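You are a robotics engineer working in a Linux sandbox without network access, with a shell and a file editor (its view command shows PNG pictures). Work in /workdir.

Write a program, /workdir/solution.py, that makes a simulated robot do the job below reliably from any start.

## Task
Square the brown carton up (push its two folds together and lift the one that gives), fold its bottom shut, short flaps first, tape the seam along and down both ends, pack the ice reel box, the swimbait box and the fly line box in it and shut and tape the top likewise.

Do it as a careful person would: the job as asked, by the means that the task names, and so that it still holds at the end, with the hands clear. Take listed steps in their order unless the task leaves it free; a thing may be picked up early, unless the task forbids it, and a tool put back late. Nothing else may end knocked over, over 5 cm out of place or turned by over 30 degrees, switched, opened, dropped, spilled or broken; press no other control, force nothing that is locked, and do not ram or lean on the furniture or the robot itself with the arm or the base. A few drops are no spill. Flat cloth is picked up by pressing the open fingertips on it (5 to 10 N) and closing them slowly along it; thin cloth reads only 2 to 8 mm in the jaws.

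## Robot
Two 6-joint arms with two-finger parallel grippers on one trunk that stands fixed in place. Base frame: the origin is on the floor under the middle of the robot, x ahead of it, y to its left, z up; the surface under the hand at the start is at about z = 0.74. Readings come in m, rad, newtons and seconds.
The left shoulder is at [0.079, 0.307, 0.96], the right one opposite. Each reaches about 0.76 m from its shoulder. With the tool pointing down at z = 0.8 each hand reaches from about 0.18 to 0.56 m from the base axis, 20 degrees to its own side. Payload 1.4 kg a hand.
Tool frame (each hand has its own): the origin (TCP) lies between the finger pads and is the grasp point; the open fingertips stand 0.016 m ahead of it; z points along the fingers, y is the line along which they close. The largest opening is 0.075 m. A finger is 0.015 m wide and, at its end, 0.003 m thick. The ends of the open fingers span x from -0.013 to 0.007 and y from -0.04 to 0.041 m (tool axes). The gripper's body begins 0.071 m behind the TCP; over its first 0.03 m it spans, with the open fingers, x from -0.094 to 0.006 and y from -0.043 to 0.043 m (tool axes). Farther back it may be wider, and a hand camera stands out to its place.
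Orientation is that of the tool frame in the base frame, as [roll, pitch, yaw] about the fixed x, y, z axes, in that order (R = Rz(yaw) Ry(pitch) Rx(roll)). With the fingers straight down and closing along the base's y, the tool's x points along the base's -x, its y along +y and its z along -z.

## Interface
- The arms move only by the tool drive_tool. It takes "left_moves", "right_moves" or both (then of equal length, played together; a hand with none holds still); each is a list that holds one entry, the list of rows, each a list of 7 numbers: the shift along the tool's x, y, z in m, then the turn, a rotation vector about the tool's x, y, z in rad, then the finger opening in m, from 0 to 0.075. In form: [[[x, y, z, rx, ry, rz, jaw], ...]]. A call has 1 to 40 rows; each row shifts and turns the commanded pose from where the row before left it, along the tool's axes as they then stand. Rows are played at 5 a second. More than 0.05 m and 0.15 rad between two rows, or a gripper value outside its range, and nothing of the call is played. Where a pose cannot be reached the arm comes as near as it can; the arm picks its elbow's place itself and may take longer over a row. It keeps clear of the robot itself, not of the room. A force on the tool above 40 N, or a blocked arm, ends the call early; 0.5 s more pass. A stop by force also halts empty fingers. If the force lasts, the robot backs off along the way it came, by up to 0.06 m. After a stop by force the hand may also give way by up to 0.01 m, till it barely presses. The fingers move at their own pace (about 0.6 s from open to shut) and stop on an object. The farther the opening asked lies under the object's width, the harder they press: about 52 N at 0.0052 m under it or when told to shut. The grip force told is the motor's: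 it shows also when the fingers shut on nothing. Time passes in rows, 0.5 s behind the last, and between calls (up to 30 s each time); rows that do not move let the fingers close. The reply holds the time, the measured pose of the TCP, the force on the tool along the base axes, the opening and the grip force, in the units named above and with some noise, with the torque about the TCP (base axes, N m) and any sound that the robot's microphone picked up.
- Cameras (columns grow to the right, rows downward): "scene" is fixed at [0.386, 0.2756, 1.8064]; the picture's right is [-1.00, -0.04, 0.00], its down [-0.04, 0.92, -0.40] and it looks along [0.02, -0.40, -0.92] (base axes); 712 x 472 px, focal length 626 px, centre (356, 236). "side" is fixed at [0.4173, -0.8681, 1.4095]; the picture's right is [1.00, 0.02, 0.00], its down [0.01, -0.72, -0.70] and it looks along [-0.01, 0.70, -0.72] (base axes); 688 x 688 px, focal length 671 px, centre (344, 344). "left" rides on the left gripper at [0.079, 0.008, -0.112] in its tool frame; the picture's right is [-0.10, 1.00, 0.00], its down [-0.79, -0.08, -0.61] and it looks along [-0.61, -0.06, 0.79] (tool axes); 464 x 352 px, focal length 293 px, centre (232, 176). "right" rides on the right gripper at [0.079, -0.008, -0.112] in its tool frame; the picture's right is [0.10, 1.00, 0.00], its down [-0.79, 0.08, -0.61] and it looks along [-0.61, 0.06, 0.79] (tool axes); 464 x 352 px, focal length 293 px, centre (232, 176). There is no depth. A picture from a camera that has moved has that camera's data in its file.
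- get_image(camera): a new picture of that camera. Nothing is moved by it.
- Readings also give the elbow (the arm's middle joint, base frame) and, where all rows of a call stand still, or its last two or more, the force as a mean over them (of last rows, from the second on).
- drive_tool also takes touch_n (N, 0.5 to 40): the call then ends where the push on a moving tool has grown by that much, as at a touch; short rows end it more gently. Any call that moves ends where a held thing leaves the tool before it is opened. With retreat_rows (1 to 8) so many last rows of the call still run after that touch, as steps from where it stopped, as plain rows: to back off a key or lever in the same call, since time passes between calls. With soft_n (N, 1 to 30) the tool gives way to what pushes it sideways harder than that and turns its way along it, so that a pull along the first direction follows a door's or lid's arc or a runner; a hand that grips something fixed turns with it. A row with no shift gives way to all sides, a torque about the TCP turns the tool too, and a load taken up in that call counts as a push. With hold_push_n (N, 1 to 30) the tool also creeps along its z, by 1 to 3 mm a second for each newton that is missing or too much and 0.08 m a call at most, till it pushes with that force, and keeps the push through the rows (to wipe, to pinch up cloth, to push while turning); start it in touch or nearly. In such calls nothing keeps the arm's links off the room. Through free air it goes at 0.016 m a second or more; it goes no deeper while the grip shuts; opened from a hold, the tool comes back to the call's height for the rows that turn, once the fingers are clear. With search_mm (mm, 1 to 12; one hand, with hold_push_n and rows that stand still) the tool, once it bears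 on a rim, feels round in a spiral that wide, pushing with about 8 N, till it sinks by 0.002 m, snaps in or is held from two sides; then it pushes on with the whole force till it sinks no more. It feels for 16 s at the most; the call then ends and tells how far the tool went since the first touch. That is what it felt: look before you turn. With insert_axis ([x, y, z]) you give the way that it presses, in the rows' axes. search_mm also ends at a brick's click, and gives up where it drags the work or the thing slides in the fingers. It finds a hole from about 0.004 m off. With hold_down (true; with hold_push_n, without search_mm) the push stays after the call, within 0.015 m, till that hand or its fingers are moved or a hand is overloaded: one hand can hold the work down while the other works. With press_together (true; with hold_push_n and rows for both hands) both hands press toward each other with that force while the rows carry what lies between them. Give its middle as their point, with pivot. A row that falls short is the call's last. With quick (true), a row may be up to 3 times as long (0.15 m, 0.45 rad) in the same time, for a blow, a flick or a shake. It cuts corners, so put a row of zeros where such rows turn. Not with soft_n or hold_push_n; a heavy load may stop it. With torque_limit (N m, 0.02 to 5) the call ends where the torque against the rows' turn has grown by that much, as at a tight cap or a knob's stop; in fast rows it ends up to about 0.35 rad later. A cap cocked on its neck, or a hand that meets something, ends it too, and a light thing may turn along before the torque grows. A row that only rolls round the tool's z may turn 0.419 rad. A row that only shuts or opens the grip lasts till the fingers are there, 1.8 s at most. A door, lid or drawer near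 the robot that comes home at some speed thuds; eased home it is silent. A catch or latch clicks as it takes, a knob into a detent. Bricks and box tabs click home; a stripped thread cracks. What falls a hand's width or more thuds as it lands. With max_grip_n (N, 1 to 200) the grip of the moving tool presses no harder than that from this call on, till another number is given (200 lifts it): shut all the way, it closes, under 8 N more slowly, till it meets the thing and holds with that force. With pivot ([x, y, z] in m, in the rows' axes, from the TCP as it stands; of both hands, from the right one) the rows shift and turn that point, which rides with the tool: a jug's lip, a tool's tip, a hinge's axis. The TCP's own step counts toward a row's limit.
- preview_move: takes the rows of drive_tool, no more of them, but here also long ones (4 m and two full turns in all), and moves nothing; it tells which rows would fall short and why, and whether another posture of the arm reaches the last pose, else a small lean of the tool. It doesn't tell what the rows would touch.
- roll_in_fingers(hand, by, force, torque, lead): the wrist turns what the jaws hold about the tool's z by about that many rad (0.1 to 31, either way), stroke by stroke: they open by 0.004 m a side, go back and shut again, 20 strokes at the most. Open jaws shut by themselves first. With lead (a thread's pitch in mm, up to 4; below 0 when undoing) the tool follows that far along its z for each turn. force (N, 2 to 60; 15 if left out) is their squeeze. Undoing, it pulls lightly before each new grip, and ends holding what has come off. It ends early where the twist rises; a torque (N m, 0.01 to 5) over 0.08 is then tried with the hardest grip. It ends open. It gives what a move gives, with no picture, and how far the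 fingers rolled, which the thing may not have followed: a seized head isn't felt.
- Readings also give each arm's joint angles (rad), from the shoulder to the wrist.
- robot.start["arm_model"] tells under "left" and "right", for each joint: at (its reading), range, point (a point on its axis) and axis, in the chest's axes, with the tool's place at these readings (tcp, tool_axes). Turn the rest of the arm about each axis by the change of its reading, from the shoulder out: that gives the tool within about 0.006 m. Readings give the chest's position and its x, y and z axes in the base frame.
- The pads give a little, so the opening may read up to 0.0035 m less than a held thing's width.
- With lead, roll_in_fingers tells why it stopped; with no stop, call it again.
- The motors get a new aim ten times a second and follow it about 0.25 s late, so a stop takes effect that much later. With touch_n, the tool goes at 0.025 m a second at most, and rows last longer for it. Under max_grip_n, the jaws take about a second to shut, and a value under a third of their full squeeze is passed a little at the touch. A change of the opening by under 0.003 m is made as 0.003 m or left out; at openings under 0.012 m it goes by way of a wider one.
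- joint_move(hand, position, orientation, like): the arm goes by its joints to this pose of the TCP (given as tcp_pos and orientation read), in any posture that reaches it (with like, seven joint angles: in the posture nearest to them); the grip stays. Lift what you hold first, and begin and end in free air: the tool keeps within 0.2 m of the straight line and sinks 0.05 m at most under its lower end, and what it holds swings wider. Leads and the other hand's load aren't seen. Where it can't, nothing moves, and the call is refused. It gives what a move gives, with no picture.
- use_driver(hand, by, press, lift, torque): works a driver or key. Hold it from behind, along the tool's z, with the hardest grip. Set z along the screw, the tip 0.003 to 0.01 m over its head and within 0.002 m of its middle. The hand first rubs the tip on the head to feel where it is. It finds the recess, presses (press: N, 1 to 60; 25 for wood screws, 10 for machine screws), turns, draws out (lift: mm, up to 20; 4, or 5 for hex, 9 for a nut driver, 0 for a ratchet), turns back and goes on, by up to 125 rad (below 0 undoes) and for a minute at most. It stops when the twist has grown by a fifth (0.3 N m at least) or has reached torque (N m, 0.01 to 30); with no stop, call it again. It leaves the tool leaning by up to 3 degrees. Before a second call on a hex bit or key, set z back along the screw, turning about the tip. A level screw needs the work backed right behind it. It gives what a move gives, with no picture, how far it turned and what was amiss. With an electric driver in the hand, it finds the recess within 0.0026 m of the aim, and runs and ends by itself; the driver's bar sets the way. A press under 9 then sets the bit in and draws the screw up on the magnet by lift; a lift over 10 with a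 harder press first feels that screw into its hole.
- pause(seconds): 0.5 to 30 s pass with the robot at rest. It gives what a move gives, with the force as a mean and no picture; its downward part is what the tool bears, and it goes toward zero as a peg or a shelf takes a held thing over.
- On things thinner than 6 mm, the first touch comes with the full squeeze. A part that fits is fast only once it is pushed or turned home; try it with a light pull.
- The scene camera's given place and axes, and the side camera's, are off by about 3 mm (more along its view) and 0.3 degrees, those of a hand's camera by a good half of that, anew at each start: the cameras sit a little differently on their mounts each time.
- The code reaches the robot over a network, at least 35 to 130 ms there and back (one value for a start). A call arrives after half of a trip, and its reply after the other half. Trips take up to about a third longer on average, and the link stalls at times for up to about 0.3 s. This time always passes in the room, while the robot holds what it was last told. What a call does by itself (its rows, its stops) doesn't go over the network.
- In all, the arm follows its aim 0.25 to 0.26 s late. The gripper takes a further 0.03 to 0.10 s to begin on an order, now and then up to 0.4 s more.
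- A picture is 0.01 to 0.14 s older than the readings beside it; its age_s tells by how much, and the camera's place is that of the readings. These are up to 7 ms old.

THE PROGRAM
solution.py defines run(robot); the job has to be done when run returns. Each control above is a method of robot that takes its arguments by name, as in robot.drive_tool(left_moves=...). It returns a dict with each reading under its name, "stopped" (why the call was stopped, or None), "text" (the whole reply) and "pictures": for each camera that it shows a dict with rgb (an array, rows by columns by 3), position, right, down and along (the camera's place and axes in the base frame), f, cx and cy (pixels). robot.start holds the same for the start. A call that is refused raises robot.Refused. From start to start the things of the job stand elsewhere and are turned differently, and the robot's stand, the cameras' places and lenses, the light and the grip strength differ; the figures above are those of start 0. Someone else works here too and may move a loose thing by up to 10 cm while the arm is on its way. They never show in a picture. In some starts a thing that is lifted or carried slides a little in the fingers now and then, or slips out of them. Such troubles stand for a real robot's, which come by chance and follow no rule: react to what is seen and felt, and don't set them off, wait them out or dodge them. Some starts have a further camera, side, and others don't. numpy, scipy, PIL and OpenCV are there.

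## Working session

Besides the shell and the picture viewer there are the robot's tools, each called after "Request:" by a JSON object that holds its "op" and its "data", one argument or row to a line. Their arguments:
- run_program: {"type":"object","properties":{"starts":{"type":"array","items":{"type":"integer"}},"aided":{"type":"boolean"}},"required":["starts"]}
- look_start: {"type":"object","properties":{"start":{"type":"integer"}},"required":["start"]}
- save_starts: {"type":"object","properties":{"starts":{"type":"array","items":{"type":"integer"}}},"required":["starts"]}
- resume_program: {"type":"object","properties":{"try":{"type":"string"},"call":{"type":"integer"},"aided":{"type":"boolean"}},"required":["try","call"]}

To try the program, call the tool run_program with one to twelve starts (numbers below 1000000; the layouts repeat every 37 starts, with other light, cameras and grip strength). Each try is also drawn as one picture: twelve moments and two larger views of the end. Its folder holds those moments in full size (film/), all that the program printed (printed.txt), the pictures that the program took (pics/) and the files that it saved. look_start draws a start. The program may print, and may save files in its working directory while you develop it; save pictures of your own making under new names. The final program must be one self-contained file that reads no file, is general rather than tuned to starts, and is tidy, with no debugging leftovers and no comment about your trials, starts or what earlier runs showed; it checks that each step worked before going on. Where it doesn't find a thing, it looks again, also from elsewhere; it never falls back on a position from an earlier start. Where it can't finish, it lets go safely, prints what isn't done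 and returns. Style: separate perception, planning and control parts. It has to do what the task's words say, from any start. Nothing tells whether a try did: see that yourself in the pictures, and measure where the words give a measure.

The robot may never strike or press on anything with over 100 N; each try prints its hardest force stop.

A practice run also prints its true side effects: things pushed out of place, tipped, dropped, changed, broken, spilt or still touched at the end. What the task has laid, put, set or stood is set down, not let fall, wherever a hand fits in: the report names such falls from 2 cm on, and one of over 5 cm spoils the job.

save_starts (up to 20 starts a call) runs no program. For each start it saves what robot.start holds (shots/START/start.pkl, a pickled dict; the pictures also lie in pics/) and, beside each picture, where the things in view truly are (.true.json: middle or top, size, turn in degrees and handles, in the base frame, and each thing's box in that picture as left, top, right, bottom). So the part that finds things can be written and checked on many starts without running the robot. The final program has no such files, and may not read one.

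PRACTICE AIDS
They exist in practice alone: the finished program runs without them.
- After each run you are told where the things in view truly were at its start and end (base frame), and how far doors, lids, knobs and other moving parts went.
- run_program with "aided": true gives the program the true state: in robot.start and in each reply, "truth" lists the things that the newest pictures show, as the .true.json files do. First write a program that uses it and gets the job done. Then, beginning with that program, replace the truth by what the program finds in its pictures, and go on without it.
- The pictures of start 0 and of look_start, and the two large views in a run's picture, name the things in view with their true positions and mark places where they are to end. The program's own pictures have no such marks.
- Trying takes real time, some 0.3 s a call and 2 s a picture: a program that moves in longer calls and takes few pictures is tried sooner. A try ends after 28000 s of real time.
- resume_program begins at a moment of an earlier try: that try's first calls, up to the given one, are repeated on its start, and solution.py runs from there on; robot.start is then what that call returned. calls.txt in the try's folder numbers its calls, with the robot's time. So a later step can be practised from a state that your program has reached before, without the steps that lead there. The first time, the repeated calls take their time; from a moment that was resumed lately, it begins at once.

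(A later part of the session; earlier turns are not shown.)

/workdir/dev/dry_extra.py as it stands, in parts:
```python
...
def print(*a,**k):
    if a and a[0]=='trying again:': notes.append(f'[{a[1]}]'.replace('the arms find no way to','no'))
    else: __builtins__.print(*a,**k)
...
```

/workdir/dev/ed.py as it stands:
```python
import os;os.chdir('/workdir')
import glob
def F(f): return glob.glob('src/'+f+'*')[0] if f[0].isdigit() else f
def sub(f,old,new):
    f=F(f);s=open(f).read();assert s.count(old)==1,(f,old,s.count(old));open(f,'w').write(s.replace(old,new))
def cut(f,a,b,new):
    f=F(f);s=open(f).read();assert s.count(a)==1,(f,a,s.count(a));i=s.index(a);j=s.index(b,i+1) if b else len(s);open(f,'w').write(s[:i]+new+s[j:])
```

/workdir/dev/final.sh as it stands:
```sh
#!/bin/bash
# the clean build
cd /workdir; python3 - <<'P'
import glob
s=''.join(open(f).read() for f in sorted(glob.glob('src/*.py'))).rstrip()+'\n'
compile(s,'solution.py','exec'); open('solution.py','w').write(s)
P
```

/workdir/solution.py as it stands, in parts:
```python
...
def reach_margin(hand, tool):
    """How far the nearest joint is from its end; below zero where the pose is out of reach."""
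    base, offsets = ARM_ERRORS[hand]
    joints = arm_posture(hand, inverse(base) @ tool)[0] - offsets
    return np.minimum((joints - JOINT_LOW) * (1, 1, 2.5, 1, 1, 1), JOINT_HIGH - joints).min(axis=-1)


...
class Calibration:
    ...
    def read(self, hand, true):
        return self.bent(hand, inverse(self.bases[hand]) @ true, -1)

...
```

View /workdir/v/e1.jpg

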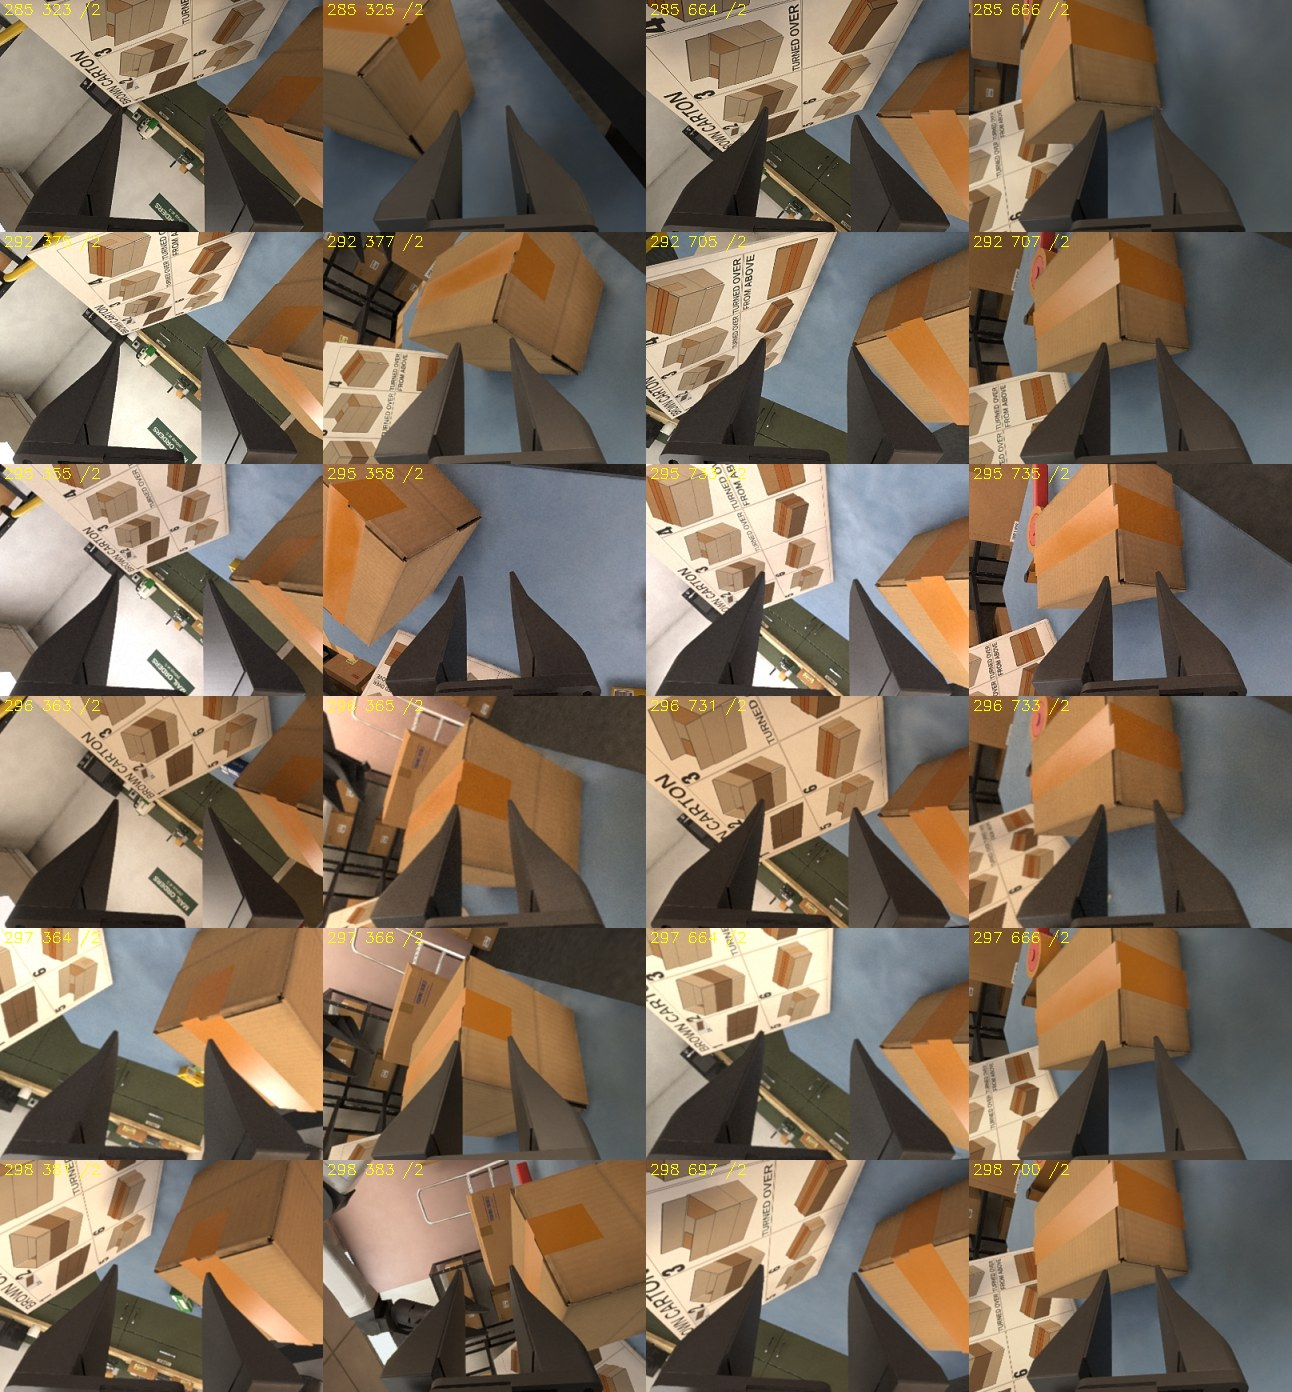

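View /workdir/v/e2.jpg

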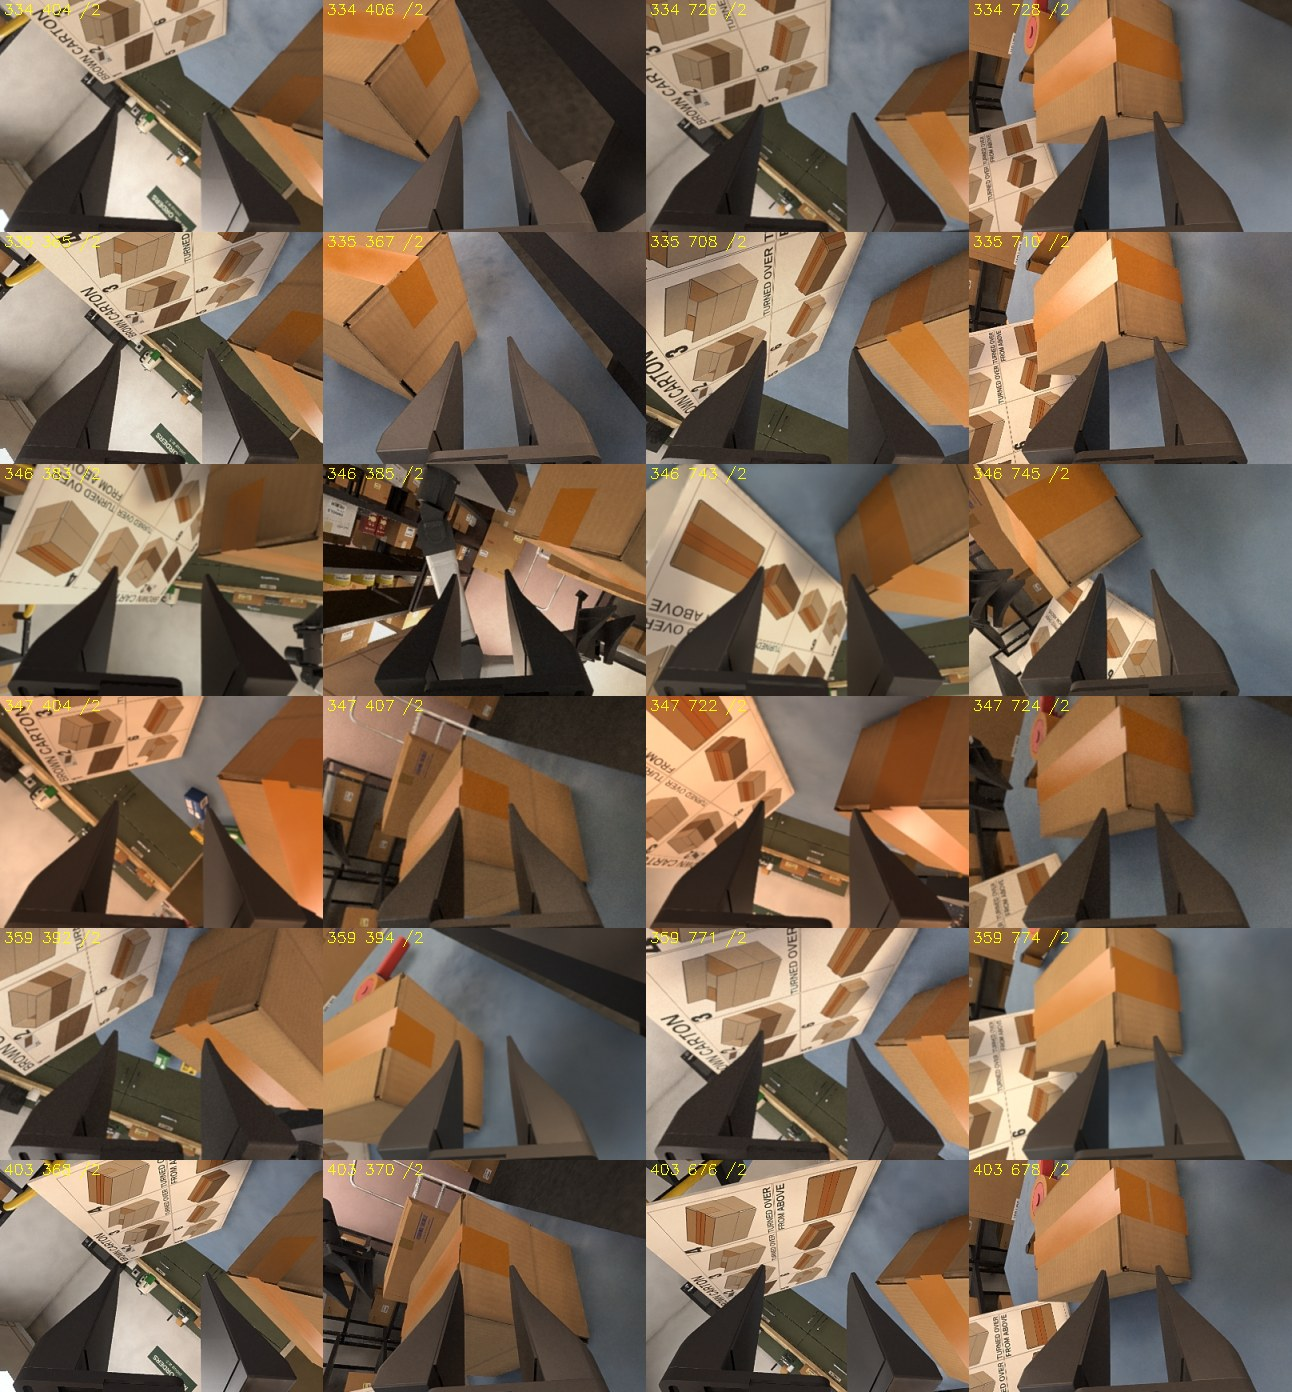

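View /workdir/v/c.jpg

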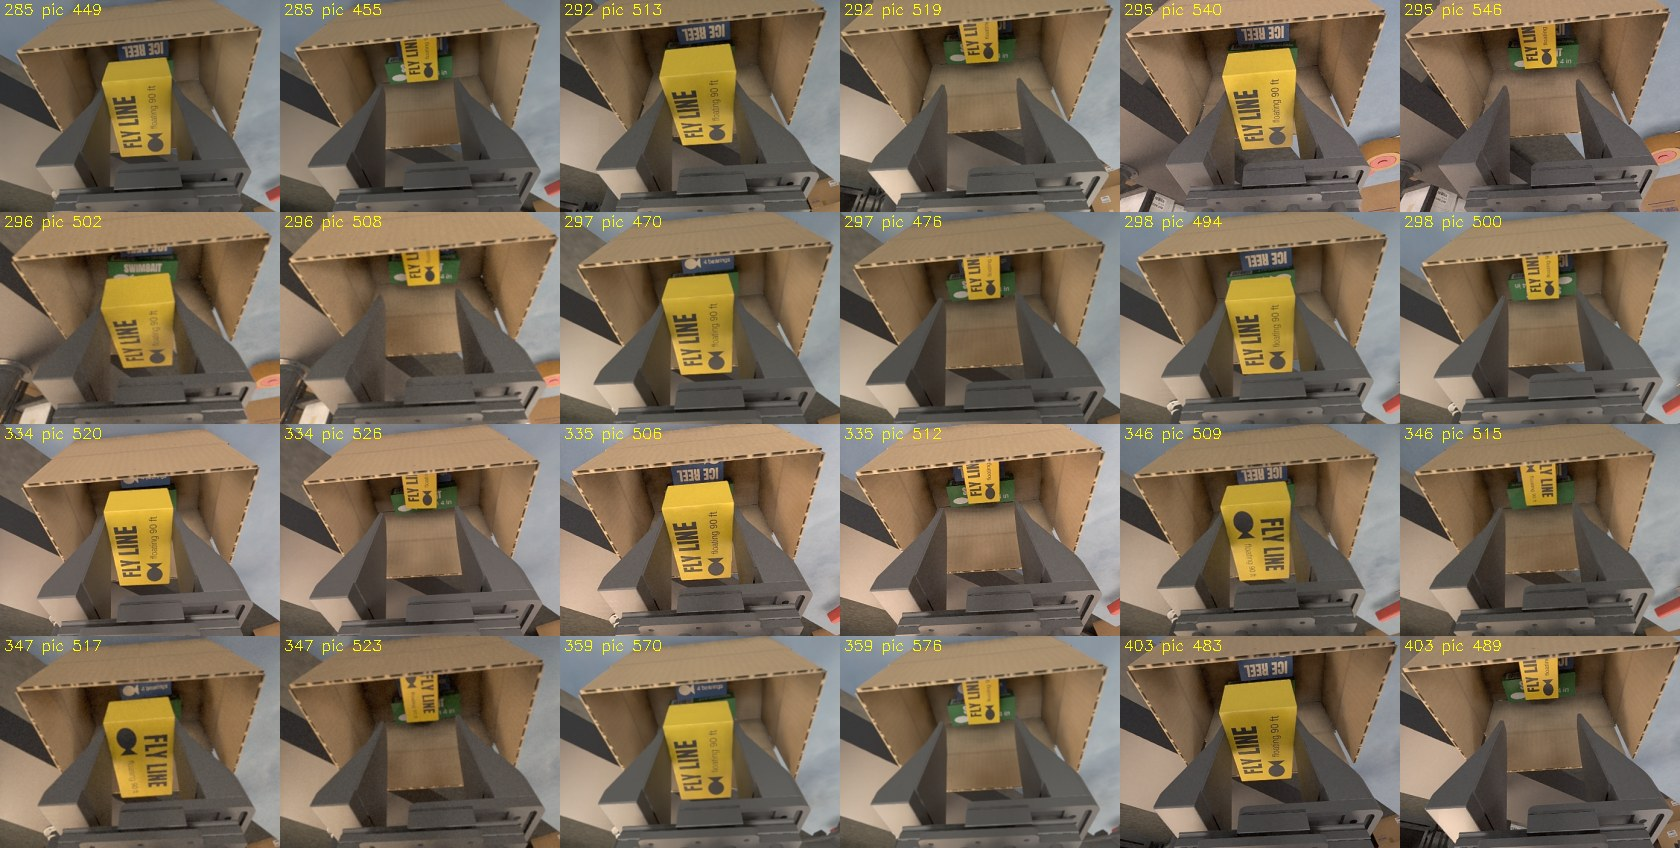

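```bash
cd /workdir; for s in 295 296 297 298 334 335 346 347 359 403; do echo -n "$s:$(ls -d runs/*_start$s | wc -l) "; done; echo; echo -n "unused: "; for s in $(seq 333 420); do ls -d runs/*_start$s >/dev/null 2>&1 || echo -n "$s($((s%37))) "; done; echo; grep -v "get_image\|drive_tool$\|pause$" runs/131_start292/calls.txt | head; ls runs/131_start292/film; python3 - <<'E'
import glob,os
# recovery = first left-hand look over the boxes; list the calls around every long run of pictures
L=[l.split() for l in open('/workdir/runs/131_start292/calls.txt')]
M=[l.split() for l in open('/workdir/runs/131_start403/calls.txt')]
f=lambda L:''.join({'d':'D','g':'.','p':'P'}[l[-1][0]] for l in L if l[-1][0] in 'dgp')
a=f(L); print(len(a)); 
for i in range(0,len(a),140): print(i,L[i][1],a[i:i+140])
E
```

```text
295:1 296:1 297:1 298:1 334:1 335:1 346:1 347:1 359:1 403:1 
unused: 333(0) 348(15) 349(16) 350(17) 351(18) 352(19) 353(20) 354(21) 355(22) 356(23) 357(24) 358(25) 360(27) 370(0) 371(1) 372(2) 373(3) 374(4) 375(5) 377(7) 378(8) 379(9) 380(10) 381(11) 382(12) 383(13) 384(14) 385(15) 386(16) 387(17) 388(18) 389(19) 390(20) 391(21) 392(22) 393(23) 394(24) 395(25) 396(26) 397(27) 398(28) 399(29) 400(30) 401(31) 402(32) 404(34) 405(35) 406(36) 407(0) 408(1) 409(2) 410(3) 411(4) 412(5) 413(6) 414(7) 415(8) 416(9) 417(10) 418(11) 419(12) 420(13) 
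00_0s.png
01_363s.png
02_633s.png
03_741s.png
04_823s.png
05_899s.png
06_978s.png
07_1043s.png
08_1083s.png
09_1113s.png
10_1187s.png
11_1222s.png
697
0 2.5 DD..D.D.DD.D.D.D.D.DD.D.D.D.D.D..D...DDDD...DDD...D...DDDD...DDD...DD....D......DD....DDDDDDDDDD....D...D.DD....D....DD....DDDDDDPD..DD.D...
140 253.3 ..DD...DDDDDDD..D...DD....DPD...DD.D...D...DDPDD...D.D...DD....DPD...D.D...DD...DDPDD...D.D...DDD....DPD...D.D...DDD....DPD...D.D...D...DDDD
280 511.5 DDDD...D...DDDDD....DD...DDDD...DD...DD...DDDD...DDDDDDDDDDD...D..D.D.....DD....D....DDD....DD..D.D...DD...DDDDDD..D...D...DDDDD......DDDDD.
420 760.9 D...DDDDDD..D...D...DDDD......DDDDD.D...DDDDDD..D...D...DDDD......DDDDD.D...DDDDDD..D...DD....DPD...D.D...D...DDPDD...D.D...DD....DPD...D.D.
560 966.4 ..DD...DDPDD...D.D...DDD....DPD...D.D...DD....DPD...D.D...D...DDDDD....DD...DDDD...DD...DD...DDDD...DDDDDDDDDD...D..D.D.D...DDDDDDDD...DD
```

```bash
cd /workdir && head -40 solution.py; grep -n -i "run \|start [0-9]\|trial\|earlier run\|debug\|open(\|truth" solution.py | head -20
```

```text
"""Square a flat carton up, shut and tape its bottom, pack three boxes in it, then shut and tape its top.

The parts, in order: geometry and the models of arms and things; perception, which fits those models to pictures;
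planning, which rates candidate moves; and control, which plays them and checks what has come of each.
"""
import contextlib
import copy
import functools
import itertools
import re

import cv2
import numpy as np
from scipy import ndimage
from scipy.linalg import block_diag
from scipy.spatial import ConvexHull
from scipy.spatial.transform import Rotation

# ----------------------------------------------------------------------------------------------
# Geometry: poses are 4 x 4 matrices in the base frame (or stacks of them), lengths in m, angles in rad
# ----------------------------------------------------------------------------------------------

X, Y, Z = np.eye(3)
DEG = np.pi / 180
HANDS = ("left", "right")
SIDE = {"left": 1.0, "right": -1.0}
OTHER = {"left": "right", "right": "left"}


def vec(*values):
    return np.array(values, float)


def unit(v):
    return v / np.linalg.norm(v, axis=-1, keepdims=True)


def dot(a, b):
    return np.sum(a * b, axis=-1)

518:        trial = part + random.choice([0, 0.4, 1], 6) * (np.linspace(part[0], part[-1], len(part)) - part)
519:        if length(trial) < length(part) - 0.002 and is_open(trial):
520:            line[first:last + 1] = trial
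532:    def is_open(line):
543:    if is_open(joint_line(*ends)):
551:        if is_open(joint_line(branch[-1], joints)):
554:                if is_open(joint_line(joints, twig[-1])):
842:        def misses(trial):
843:            self.take(trial[:count])
844:            carton.frame = nudged(start, trial[count:count + 3])
907:    def seen(trial):
908:        variant = shape(trial[:count])
911:    def misses(trial):
912:        blocks = seen(trial)
927:    points, outward = np.vstack([out + run for out, run in edges]), np.vstack([out + 0 * run for out, run in edges])
1903:    """How much it helps to slide a thing by each of these shifts, in view of what it would run into."""
```

```bash
cd /workdir && python3 - <<'E'
exec(open('dev/ed.py').read())
sub('20','''    """How far the nearest joint is from its end; below zero where the pose is out of reach."""''','''    """How far the nearest joint is from its end; below zero where the pose is out of reach.

    The elbow's lower end is only a precaution, so a little room from it counts for more.
    """''')
E
bash dev/final.sh && python3 dev/lint.py; diff solution.py clean_131.py; cp solution.py clean_132.py
```

```text
unused []
local unused sliding_ways {'_hand'}
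3417 lines; >120: 0 >125: 0 max 120
dups []
168,171c168
<     """How far the nearest joint is from its end; below zero where the pose is out of reach.
< 
<     The elbow's lower end is only a precaution, so a little room from it counts for more.
<     """
---
>     """How far the nearest joint is from its end; below zero where the pose is out of reach."""
```

Request:
{"op": "run_program", "data": {
  "starts": [348,349,350,351,352,353,354,355,356,357,358,360]
}}

```text
start 348: the program ran to its end; ended at 1180 s after 669 calls; force stops 0; side effects: none; picture: runs/132_start348/film.png
truly, at the start (base frame, m): brown carton middle [0.39, -0.045, 0.742], turned -90.0 degrees; ice reel box middle [0.463, 0.122, 0.76], turned -85.0 degrees; brown carton inside top [0.345, -0.045, 0.818], turned -90.0 degrees; swimbait box middle [0.456, 0.289, 0.755], turned -172.0 degrees; fly line box middle [0.561, 0.193, 0.757], turned -163.0 degrees; brown carton front bottom flap middle [0.301, -0.045, 0.742], turned to 0.0 degrees (shut 90.0, open 0.0); brown carton left bottom flap middle [0.305, -0.01, 0.748], turned to 0.0 degrees (shut 90.0, open 0.0); brown carton back bottom flap middle [0.301, -0.195, 0.751], turned to 0.0 degrees (shut 90.0, open 0.0); brown carton left wall middle [0.39, -0.01, 0.748], turned to 2.0 degrees (shut 90.0, open 0.0); brown carton back wall middle [0.39, -0.195, 0.751], turned to 178.0 degrees (shut 90.0, open 0.0); brown carton right bottom flap middle [0.305, -0.23, 0.744], turned to -0.0 degrees (shut 90.0, open 0.0); brown carton right wall middle [0.39, -0.23, 0.744], turned to 2.0 degrees (shut 90.0, open 0.0); brown carton front top flap middle [0.479, -0.045, 0.742], turned to 0.0 degrees (shut 90.0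, open 0.0); brown carton left top flap middle [0.475, -0.01, 0.748], turned to 0.0 degrees (shut 90.0, open 0.0); brown carton back top flap middle [0.479, -0.195, 0.751], turned to 0.0 degrees (shut 90.0, open 0.0); brown carton right top flap middle [0.475, -0.23, 0.744], turned to -0.0 degrees (shut 90.0, open 0.0)
truly, at the end (base frame, m): brown carton middle [0.463, -0.121, 0.792], turned -40.0 degrees; red tape gun middle [0.416, -0.445, 0.769], turned 10.0 degrees; brown carton back wall middle [0.369, -0.243, 0.792], turned to 92.4 degrees (shut 90.0, open 0.0); brown carton back top flap middle [0.393, -0.214, 0.843], turned to 90.3 degrees (shut 90.0, open 0.0); brown carton right top flap middle [0.471, -0.231, 0.839], turned to 90.2 degrees (shut 90.0, open 0.0); brown carton back bottom flap middle [0.393, -0.214, 0.742], turned to 90.0 degrees (shut 90.0, open 0.0); brown carton left top flap middle [0.36, -0.134, 0.839], turned to 90.0 degrees (shut 90.0, open 0.0); brown carton right wall middle [0.501, -0.254, 0.792], turned to 87.6 degrees (shut 90.0, open 0.0); brown carton front top flap middle [0.438, -0.151, 0.843], turned to 90.3 degrees (shut 90.0, open 0.0); brown carton left wall middle [0.33, -0.11, 0.792], turned to 87.6 degrees (shut 90.0, open 0.0)
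truly, parts that move: brown carton front bottom flap turns from 90 (shut) to 0 (open) degrees: 0 at the start, 0 to 90.3 on the way, 90 at the end; brown carton left bottom flap turns from 90 (shut) to 0 (open) degrees: 0 at the start, -5.4 to 151.2 on the way, 89.7 at the end; brown carton back bottom flap turns from 90 (shut) to 0 (open) degrees: 0 at the start, 0 to 90.3 on the way, 90 at the end; brown carton left wall turns from 90 (shut) to 0 (open) degrees: 2 at the start, 2 to 135 on the way, 87.6 at the end; brown carton back wall turns from 90 (shut) to 0 (open) degrees: 178 at the start, 45 to 178 on the way, 92.4 at the end; brown carton right bottom flap turns from 90 (shut) to 0 (open) degrees: -0 at the start, -1.1 to 147.2 on the way, 89.7 at the end; brown carton right wall turns from 90 (shut) to 0 (open) degrees: 2 at the start, 2 to 135 on the way, 87.6 at the end; brown carton front top flap turns from 90 (shut) to 0 (open) degrees: 0 at the start, 0 to 90.3 on the way, 90.3 at the end
trying again: the ice reel box has slipped out of the fingers
trying again: the brown carton is not where it was
The carton is packed and taped shut.

start 349: the program ran to its end; ended at 1262 s after 777 calls; force stops 0; side effects: none; picture: runs/132_start349/film.png
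truly, at the start (base frame, m): brown carton middle [0.499, -0.126, 0.742], turned -78.0 degrees; ice reel box middle [0.498, 0.075, 0.76], turned -73.0 degrees; brown carton inside top [0.455, -0.135, 0.818], turned -78.0 degrees; swimbait box middle [0.624, 0.073, 0.755], turned -47.0 degrees; fly line box middle [0.571, 0.24, 0.757], turned -104.0 degrees; brown carton left bottom flap middle [0.408, -0.11, 0.748], turned to 0.0 degrees (shut 90.0, open 0.0); brown carton front bottom flap middle [0.412, -0.145, 0.742], turned to 0.0 degrees (shut 90.0, open 0.0); brown carton left wall middle [0.491, -0.092, 0.748], turned to 2.0 degrees (shut 90.0, open 0.0); brown carton back bottom flap middle [0.444, -0.291, 0.751], turned to 0.0 degrees (shut 90.0, open 0.0); brown carton right bottom flap middle [0.455, -0.325, 0.744], turned to -0.0 degrees (shut 90.0, open 0.0); brown carton back wall middle [0.531, -0.272, 0.751], turned to 178.0 degrees (shut 90.0, open 0.0); brown carton left top flap middle [0.574, -0.074, 0.748], turned to 0.0 degrees (shut 90.0, open 0.0); brown carton right wall middle [0.538, -0.307, 0.744], turned to 2.0 degrees (shut 90.0, open 0.0); brown carton front top flap middle [0.586, -0.107, 0.742], turned to 0.0 degrees (shut 90.0, open 0.0); brown carton back top flap middle [0.618, -0.253, 0.751], turned to 0.0 degrees (shut 90.0, open 0.0); brown carton right top flap middle [0.621, -0.289, 0.744], turned to -0.0 degrees (shut 90.0, open 0.0)
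truly, at the end (base frame, m): brown carton middle [0.514, -0.118, 0.792], turned -39.0 degrees; brown carton back top flap middle [0.446, -0.211, 0.843], turned to 90.3 degrees (shut 90.0, open 0.0); brown carton back wall middle [0.421, -0.241, 0.792], turned to 92.3 degrees (shut 90.0, open 0.0); brown carton right top flap middle [0.524, -0.227, 0.839], turned to 90.1 degrees (shut 90.0, open 0.0); brown carton left top flap middle [0.412, -0.132, 0.839], turned to 90.0 degrees (shut 90.0, open 0.0); brown carton back bottom flap middle [0.446, -0.211, 0.742], turned to 90.0 degrees (shut 90.0, open 0.0); brown carton front top flap middle [0.49, -0.148, 0.843], turned to 90.3 degrees (shut 90.0, open 0.0); brown carton right wall middle [0.554, -0.251, 0.792], turned to 87.7 degrees (shut 90.0, open 0.0); brown carton left wall middle [0.381, -0.109, 0.792], turned to 87.7 degrees (shut 90.0, open 0.0); red tape gun middle [0.565, -0.548, 0.769], turned 10.0 degrees
truly, parts that move: brown carton left bottom flap turns from 90 (shut) to 0 (open) degrees: 0 at the start, -5.2 to 146.2 on the way, 89.7 at the end; brown carton front bottom flap turns from 90 (shut) to 0 (open) degrees: 0 at the start, -1.5 to 90.3 on the way, 90.2 at the end; brown carton left wall turns from 90 (shut) to 0 (open) degrees: 2 at the start, 2 to 135 on the way, 87.7 at the end; brown carton back bottom flap turns from 90 (shut) to 0 (open) degrees: 0 at the start, 0 to 90.3 on the way, 90 at the end; brown carton right bottom flap turns from 90 (shut) to 0 (open) degrees: -0 at the start, -0.4 to 146.3 on the way, 89.7 at the end; brown carton back wall turns from 90 (shut) to 0 (open) degrees: 178 at the start, 45 to 178 on the way, 92.3 at the end; brown carton left top flap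 turns from 90 (shut) to 0 (open) degrees: 0 at the start, -0.3 to 148.4 on the way, 90 at the end; brown carton right wall turns from 90 (shut) to 0 (open) degrees: 2 at the start, 2 to 135 on the way, 87.7 at the end
trying again: the ice reel box is not where it was
The carton is packed and taped shut.

start 350: the program ran to its end; ended at 1301 s after 751 calls; force stops 0; side effects: none; picture: runs/132_start350/film.png
truly, at the start (base frame, m): brown carton middle [0.311, -0.114, 0.742], turned -69.0 degrees; ice reel box middle [0.282, 0.111, 0.76], turned 175.0 degrees; brown carton inside top [0.27, -0.129, 0.818], turned -69.0 degrees; swimbait box middle [0.321, 0.254, 0.755], turned -82.0 degrees; fly line box middle [0.443, 0.109, 0.757], turned 125.0 degrees; brown carton back wall middle [0.364, -0.254, 0.751], turned to 178.0 degrees (shut 90.0, open 0.0); brown carton back top flap middle [0.447, -0.223, 0.751], turned to 0.0 degrees (shut 90.0, open 0.0); brown carton left wall middle [0.299, -0.081, 0.748], turned to 2.0 degrees (shut 90.0, open 0.0); brown carton front top flap middle [0.395, -0.082, 0.742], turned to 0.0 degrees (shut 90.0, open 0.0); brown carton left top flap middle [0.379, -0.051, 0.748], turned to 0.0 degrees (shut 90.0, open 0.0); brown carton right wall middle [0.376, -0.287, 0.744], turned to 2.0 degrees (shut 90.0, open 0.0); brown carton right top flap middle [0.456, -0.257, 0.744], turned to -0.0 degrees (shut 90.0, open 0.0); brown carton back bottom flap middle [0.281, -0.285, 0.751], turned to 0.0 degrees (shut 90.0, open 0.0); brown carton front bottom flap middle [0.228, -0.145, 0.742], turned to 0.0 degrees (shut 90.0, open 0.0); brown carton left bottom flap middle [0.22, -0.11, 0.748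], turned to 0.0 degrees (shut 90.0, open 0.0); brown carton right bottom flap middle [0.297, -0.317, 0.744], turned to -0.0 degrees (shut 90.0, open 0.0)
truly, at the end (base frame, m): brown carton middle [0.468, -0.121, 0.792], turned -39.0 degrees; red tape gun middle [0.36, -0.505, 0.769], turned 11.0 degrees; brown carton back top flap middle [0.4, -0.214, 0.843], turned to 90.3 degrees (shut 90.0, open 0.0); brown carton back wall middle [0.376, -0.244, 0.792], turned to 92.6 degrees (shut 90.0, open 0.0); brown carton right top flap middle [0.478, -0.231, 0.839], turned to 90.1 degrees (shut 90.0, open 0.0); brown carton left top flap middle [0.366, -0.135, 0.839], turned to 90.1 degrees (shut 90.0, open 0.0); brown carton front top flap middle [0.444, -0.151, 0.843], turned to 90.3 degrees (shut 90.0, open 0.0); brown carton right wall middle [0.508, -0.254, 0.792], turned to 87.4 degrees (shut 90.0, open 0.0)
truly, parts that move: brown carton back wall turns from 90 (shut) to 0 (open) degrees: 178 at the start, 45 to 178 on the way, 92.6 at the end; brown carton back top flap turns from 90 (shut) to 0 (open) degrees: 0 at the start, -1.7 to 90.3 on the way, 90.3 at the end; brown carton left wall turns from 90 (shut) to 0 (open) degrees: 2 at the start, 2 to 135 on the way, 87.4 at the end; brown carton front top flap turns from 90 (shut) to 0 (open) degrees: 0 at the start, 0 to 90.3 on the way, 90.3 at the end; brown carton left top flap turns from 90 (shut) to 0 (open) degrees: 0 at the start, -1.5 to 143.6 on the way, 90.1 at the end; brown carton right wall turns from 90 (shut) to 0 (open) degrees: 2 at the start, 2 to 135 on the way, 87.4 at the end; brown carton right top flap turns from 90 (shut) to 0 (open) degrees: -0 at the start, -5.2 to 146.1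 on the way, 90.1 at the end; brown carton back bottom flap turns from 90 (shut) to 0 (open) degrees: 0 at the start, 0 to 90.4 on the way, 90 at the end
trying again: the swimbait box has slipped out of the fingers
trying again: the fly line box has slipped out of the fingers
The carton is packed and taped shut.

start 351: the program ran to its end; ended at 1154 s after 651 calls; force stops 0; side effects: none; picture: runs/132_start351/film.png
truly, at the start (base frame, m): brown carton middle [0.49, 0.066, 0.742], turned -106.0 degrees; ice reel box middle [0.317, 0.181, 0.76], turned -147.0 degrees; brown carton inside top [0.447, 0.079, 0.818], turned -106.0 degrees; swimbait box middle [0.49, 0.278, 0.755], turned -155.0 degrees; fly line box middle [0.635, 0.219, 0.757], turned -172.0 degrees; brown carton back bottom flap middle [0.364, -0.054, 0.751], turned to 0.0 degrees (shut 90.0, open 0.0); brown carton right bottom flap middle [0.359, -0.089, 0.744], turned to -0.0 degrees (shut 90.0, open 0.0); brown carton back wall middle [0.45, -0.078, 0.751], turned to 178.0 degrees (shut 90.0, open 0.0); brown carton right wall middle [0.44, -0.112, 0.744], turned to 2.0 degrees (shut 90.0, open 0.0); brown carton front bottom flap middle [0.405, 0.09, 0.742], turned to 0.0 degrees (shut 90.0, open 0.0); brown carton left bottom flap middle [0.418, 0.123, 0.748], turned to 0.0 degrees (shut 90.0, open 0.0); brown carton back top flap middle [0.535, -0.102, 0.751], turned to 0.0 degrees (shut 90.0, open 0.0); brown carton right top flap middle [0.522, -0.135, 0.744], turned to -0.0 degrees (shut 90.0, open 0.0); brown carton left wall middle [0.5, 0.1, 0.748], turned to 2.0 degrees (shut 90.0, open 0.0); brown carton front top flap middle [0.576, 0.043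, 0.742], turned to 0.0 degrees (shut 90.0, open 0.0); brown carton left top flap middle [0.582, 0.077, 0.748], turned to 0.0 degrees (shut 90.0, open 0.0)
truly, at the end (base frame, m): brown carton middle [0.465, -0.122, 0.792], turned -39.0 degrees; brown carton back wall middle [0.374, -0.245, 0.792], turned to 92.6 degrees (shut 90.0, open 0.0); red tape gun middle [0.466, -0.397, 0.769], turned 10.0 degrees; brown carton back top flap middle [0.398, -0.216, 0.843], turned to 90.3 degrees (shut 90.0, open 0.0); brown carton right top flap middle [0.476, -0.231, 0.839], turned to 90.2 degrees (shut 90.0, open 0.0); brown carton left top flap middle [0.363, -0.136, 0.839], turned to 90.0 degrees (shut 90.0, open 0.0); brown carton right wall middle [0.506, -0.254, 0.792], turned to 87.4 degrees (shut 90.0, open 0.0); brown carton front top flap middle [0.441, -0.152, 0.843], turned to 90.3 degrees (shut 90.0, open 0.0); brown carton left wall middle [0.332, -0.113, 0.792], turned to 87.4 degrees (shut 90.0, open 0.0); brown carton front bottom flap middle [0.441, -0.152, 0.742], turned to 90.0 degrees (shut 90.0, open 0.0)
truly, parts that move: brown carton back bottom flap turns from 90 (shut) to 0 (open) degrees: 0 at the start, 0 to 90.3 on the way, 90 at the end; brown carton right bottom flap turns from 90 (shut) to 0 (open) degrees: -0 at the start, -0.1 to 146.2 on the way, 89.7 at the end; brown carton back wall turns from 90 (shut) to 0 (open) degrees: 178 at the start, 45 to 178 on the way, 92.6 at the end; brown carton right wall turns from 90 (shut) to 0 (open) degrees: 2 at the start, 2 to 135 on the way, 87.4 at the end; brown carton front bottom flap turns from 90 (shut) to 0 (open) degrees: 0 at the start, 0 to 90.3 on the way, 90 at the end; brown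 carton left bottom flap turns from 90 (shut) to 0 (open) degrees: 0 at the start, -5.3 to 147 on the way, 89.7 at the end; brown carton back top flap turns from 90 (shut) to 0 (open) degrees: 0 at the start, -2 to 90.4 on the way, 90.3 at the end; brown carton right top flap turns from 90 (shut) to 0 (open) degrees: -0 at the start, -5.3 to 149.3 on the way, 90.2 at the end
The carton is packed and taped shut.

start 352: the program ran to its end; ended at 1184 s after 688 calls; force stops 0; side effects: none; picture: runs/132_start352/film.png
truly, at the start (base frame, m): ice reel box middle [0.385, 0.248, 0.76], turned -47.0 degrees; brown carton inside top [0.528, 0.03, 0.818], turned 175.0 degrees; swimbait box middle [0.501, 0.204, 0.755], turned -113.0 degrees; fly line box middle [0.616, 0.187, 0.757], turned 130.0 degrees; brown carton right top flap middle [0.333, -0.083, 0.744], turned to -0.0 degrees (shut 90.0, open 0.0); brown carton back top flap middle [0.368, -0.09, 0.751], turned to 0.0 degrees (shut 90.0, open 0.0); brown carton right wall middle [0.34, 0.001, 0.744], turned to 2.0 degrees (shut 90.0, open 0.0); brown carton back wall middle [0.375, -0.001, 0.751], turned to 178.0 degrees (shut 90.0, open 0.0); brown carton right bottom flap middle [0.347, 0.086, 0.744], turned to -0.0 degrees (shut 90.0, open 0.0); brown carton back bottom flap middle [0.382, 0.087, 0.751], turned to 0.0 degrees (shut 90.0, open 0.0); brown carton front top flap middle [0.517, -0.102, 0.742], turned to 0.0 degrees (shut 90.0, open 0.0); brown carton left top flap middle [0.552, -0.102, 0.748], turned to 0.0 degrees (shut 90.0, open 0.0); brown carton left wall middle [0.559, -0.017, 0.748], turned to 2.0 degrees (shut 90.0, open 0.0); brown carton front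 bottom flap middle [0.532, 0.075, 0.742], turned to 0.0 degrees (shut 90.0, open 0.0); brown carton left bottom flap middle [0.566, 0.068, 0.748], turned to 0.0 degrees (shut 90.0, open 0.0)
truly, at the end (base frame, m): brown carton middle [0.464, -0.125, 0.792], turned -38.0 degrees; brown carton back top flap middle [0.398, -0.22, 0.843], turned to 90.3 degrees (shut 90.0, open 0.0); brown carton back wall middle [0.374, -0.25, 0.792], turned to 92.6 degrees (shut 90.0, open 0.0); brown carton right top flap middle [0.476, -0.234, 0.839], turned to 90.2 degrees (shut 90.0, open 0.0); brown carton left top flap middle [0.362, -0.141, 0.839], turned to 90.4 degrees (shut 90.0, open 0.0); brown carton front top flap middle [0.44, -0.155, 0.843], turned to 90.3 degrees (shut 90.0, open 0.0); brown carton right wall middle [0.507, -0.256, 0.792], turned to 87.4 degrees (shut 90.0, open 0.0); red tape gun middle [0.514, -0.446, 0.769], turned 11.0 degrees; brown carton left wall middle [0.331, -0.119, 0.792], turned to 87.4 degrees (shut 90.0, open 0.0)
truly, parts that move: brown carton right top flap turns from 90 (shut) to 0 (open) degrees: -0 at the start, -5.6 to 146.5 on the way, 90.2 at the end; brown carton back top flap turns from 90 (shut) to 0 (open) degrees: 0 at the start, -0.7 to 90.3 on the way, 90.3 at the end; brown carton right wall turns from 90 (shut) to 0 (open) degrees: 2 at the start, 2 to 135 on the way, 87.4 at the end; brown carton back wall turns from 90 (shut) to 0 (open) degrees: 178 at the start, 45 to 178 on the way, 92.6 at the end; brown carton right bottom flap turns from 90 (shut) to 0 (open) degrees: -0 at the start, -0 to 150.1 on the way, 89.7 at the end; brown carton back bottom flap turns from 90 (shut) to 0 (open) degrees: 0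 at the start, 0 to 90.3 on the way, 90 at the end; brown carton front top flap turns from 90 (shut) to 0 (open) degrees: 0 at the start, 0 to 90.3 on the way, 90.3 at the end; brown carton left top flap turns from 90 (shut) to 0 (open) degrees: 0 at the start, 0 to 146.6 on the way, 90.4 at the end
trying again: the swimbait box is not where it was
The carton is packed and taped shut.

start 353: the program ran to its end; ended at 1207 s after 706 calls; force stops 0; side effects: none; picture: runs/132_start353/film.png
truly, at the start (base frame, m): brown carton middle [0.45, -0.042, 0.742], turned -69.0 degrees; ice reel box middle [0.36, 0.321, 0.76], turned 58.0 degrees; brown carton inside top [0.409, -0.058, 0.818], turned -69.0 degrees; swimbait box middle [0.4, 0.188, 0.755], turned 105.0 degrees; fly line box middle [0.543, 0.208, 0.757], turned 125.0 degrees; brown carton left bottom flap middle [0.358, -0.04, 0.748], turned to 0.0 degrees (shut 90.0, open 0.0); brown carton front bottom flap middle [0.367, -0.074, 0.742], turned to 0.0 degrees (shut 90.0, open 0.0); brown carton back bottom flap middle [0.422, -0.214, 0.751], turned to 0.0 degrees (shut 90.0, open 0.0); brown carton left wall middle [0.438, -0.009, 0.748], turned to 2.0 degrees (shut 90.0, open 0.0); brown carton right bottom flap middle [0.438, -0.245, 0.744], turned to -0.0 degrees (shut 90.0, open 0.0); brown carton back wall middle [0.504, -0.182, 0.751], turned to 178.0 degrees (shut 90.0, open 0.0); brown carton left top flap middle [0.517, 0.021, 0.748], turned to 0.0 degrees (shut 90.0, open 0.0); brown carton front top flap middle [0.533, -0.01, 0.742], turned to 0.0 degrees (shut 90.0, open 0.0); brown carton back top flap middle [0.587, -0.15, 0.751], turned to 0.0 degrees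 (shut 90.0, open 0.0); brown carton right top flap middle [0.596, -0.184, 0.744], turned to -0.0 degrees (shut 90.0, open 0.0); red tape gun middle [0.414, -0.396, 0.769], turned 10.0 degrees
truly, at the end (base frame, m): brown carton middle [0.47, -0.12, 0.792], turned -39.0 degrees; red tape gun middle [0.415, -0.396, 0.769], turned 11.0 degrees; brown carton back wall middle [0.379, -0.244, 0.792], turned to 92.6 degrees (shut 90.0, open 0.0); brown carton back top flap middle [0.402, -0.214, 0.843], turned to 90.3 degrees (shut 90.0, open 0.0); brown carton right top flap middle [0.481, -0.229, 0.839], turned to 90.2 degrees (shut 90.0, open 0.0); brown carton back bottom flap middle [0.402, -0.214, 0.742], turned to 90.0 degrees (shut 90.0, open 0.0); brown carton left top flap middle [0.368, -0.135, 0.839], turned to 90.1 degrees (shut 90.0, open 0.0); brown carton right wall middle [0.511, -0.252, 0.792], turned to 87.4 degrees (shut 90.0, open 0.0); brown carton front top flap middle [0.446, -0.15, 0.843], turned to 90.3 degrees (shut 90.0, open 0.0); brown carton left wall middle [0.337, -0.112, 0.792], turned to 87.4 degrees (shut 90.0, open 0.0)
truly, parts that move: brown carton left bottom flap turns from 90 (shut) to 0 (open) degrees: 0 at the start, -5.2 to 148.4 on the way, 89.7 at the end; brown carton front bottom flap turns from 90 (shut) to 0 (open) degrees: 0 at the start, -1.2 to 90.3 on the way, 90.1 at the end; brown carton back bottom flap turns from 90 (shut) to 0 (open) degrees: 0 at the start, 0 to 90.3 on the way, 90 at the end; brown carton left wall turns from 90 (shut) to 0 (open) degrees: 2 at the start, 2 to 135 on the way, 87.4 at the end; brown carton right bottom flap turns from 90 (shut) to 0 (open) degrees: -0 at the start,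 -0 to 148.6 on the way, 89.7 at the end; brown carton back wall turns from 90 (shut) to 0 (open) degrees: 178 at the start, 45 to 178 on the way, 92.6 at the end; brown carton left top flap turns from 90 (shut) to 0 (open) degrees: 0 at the start, 0 to 146.9 on the way, 90.1 at the end; brown carton front top flap turns from 90 (shut) to 0 (open) degrees: 0 at the start, -0.1 to 90.3 on the way, 90.3 at the end
The carton is packed and taped shut.

start 354: the program ran to its end; ended at 1284 s after 748 calls; force stops 0; side effects: none; picture: runs/132_start354/film.png
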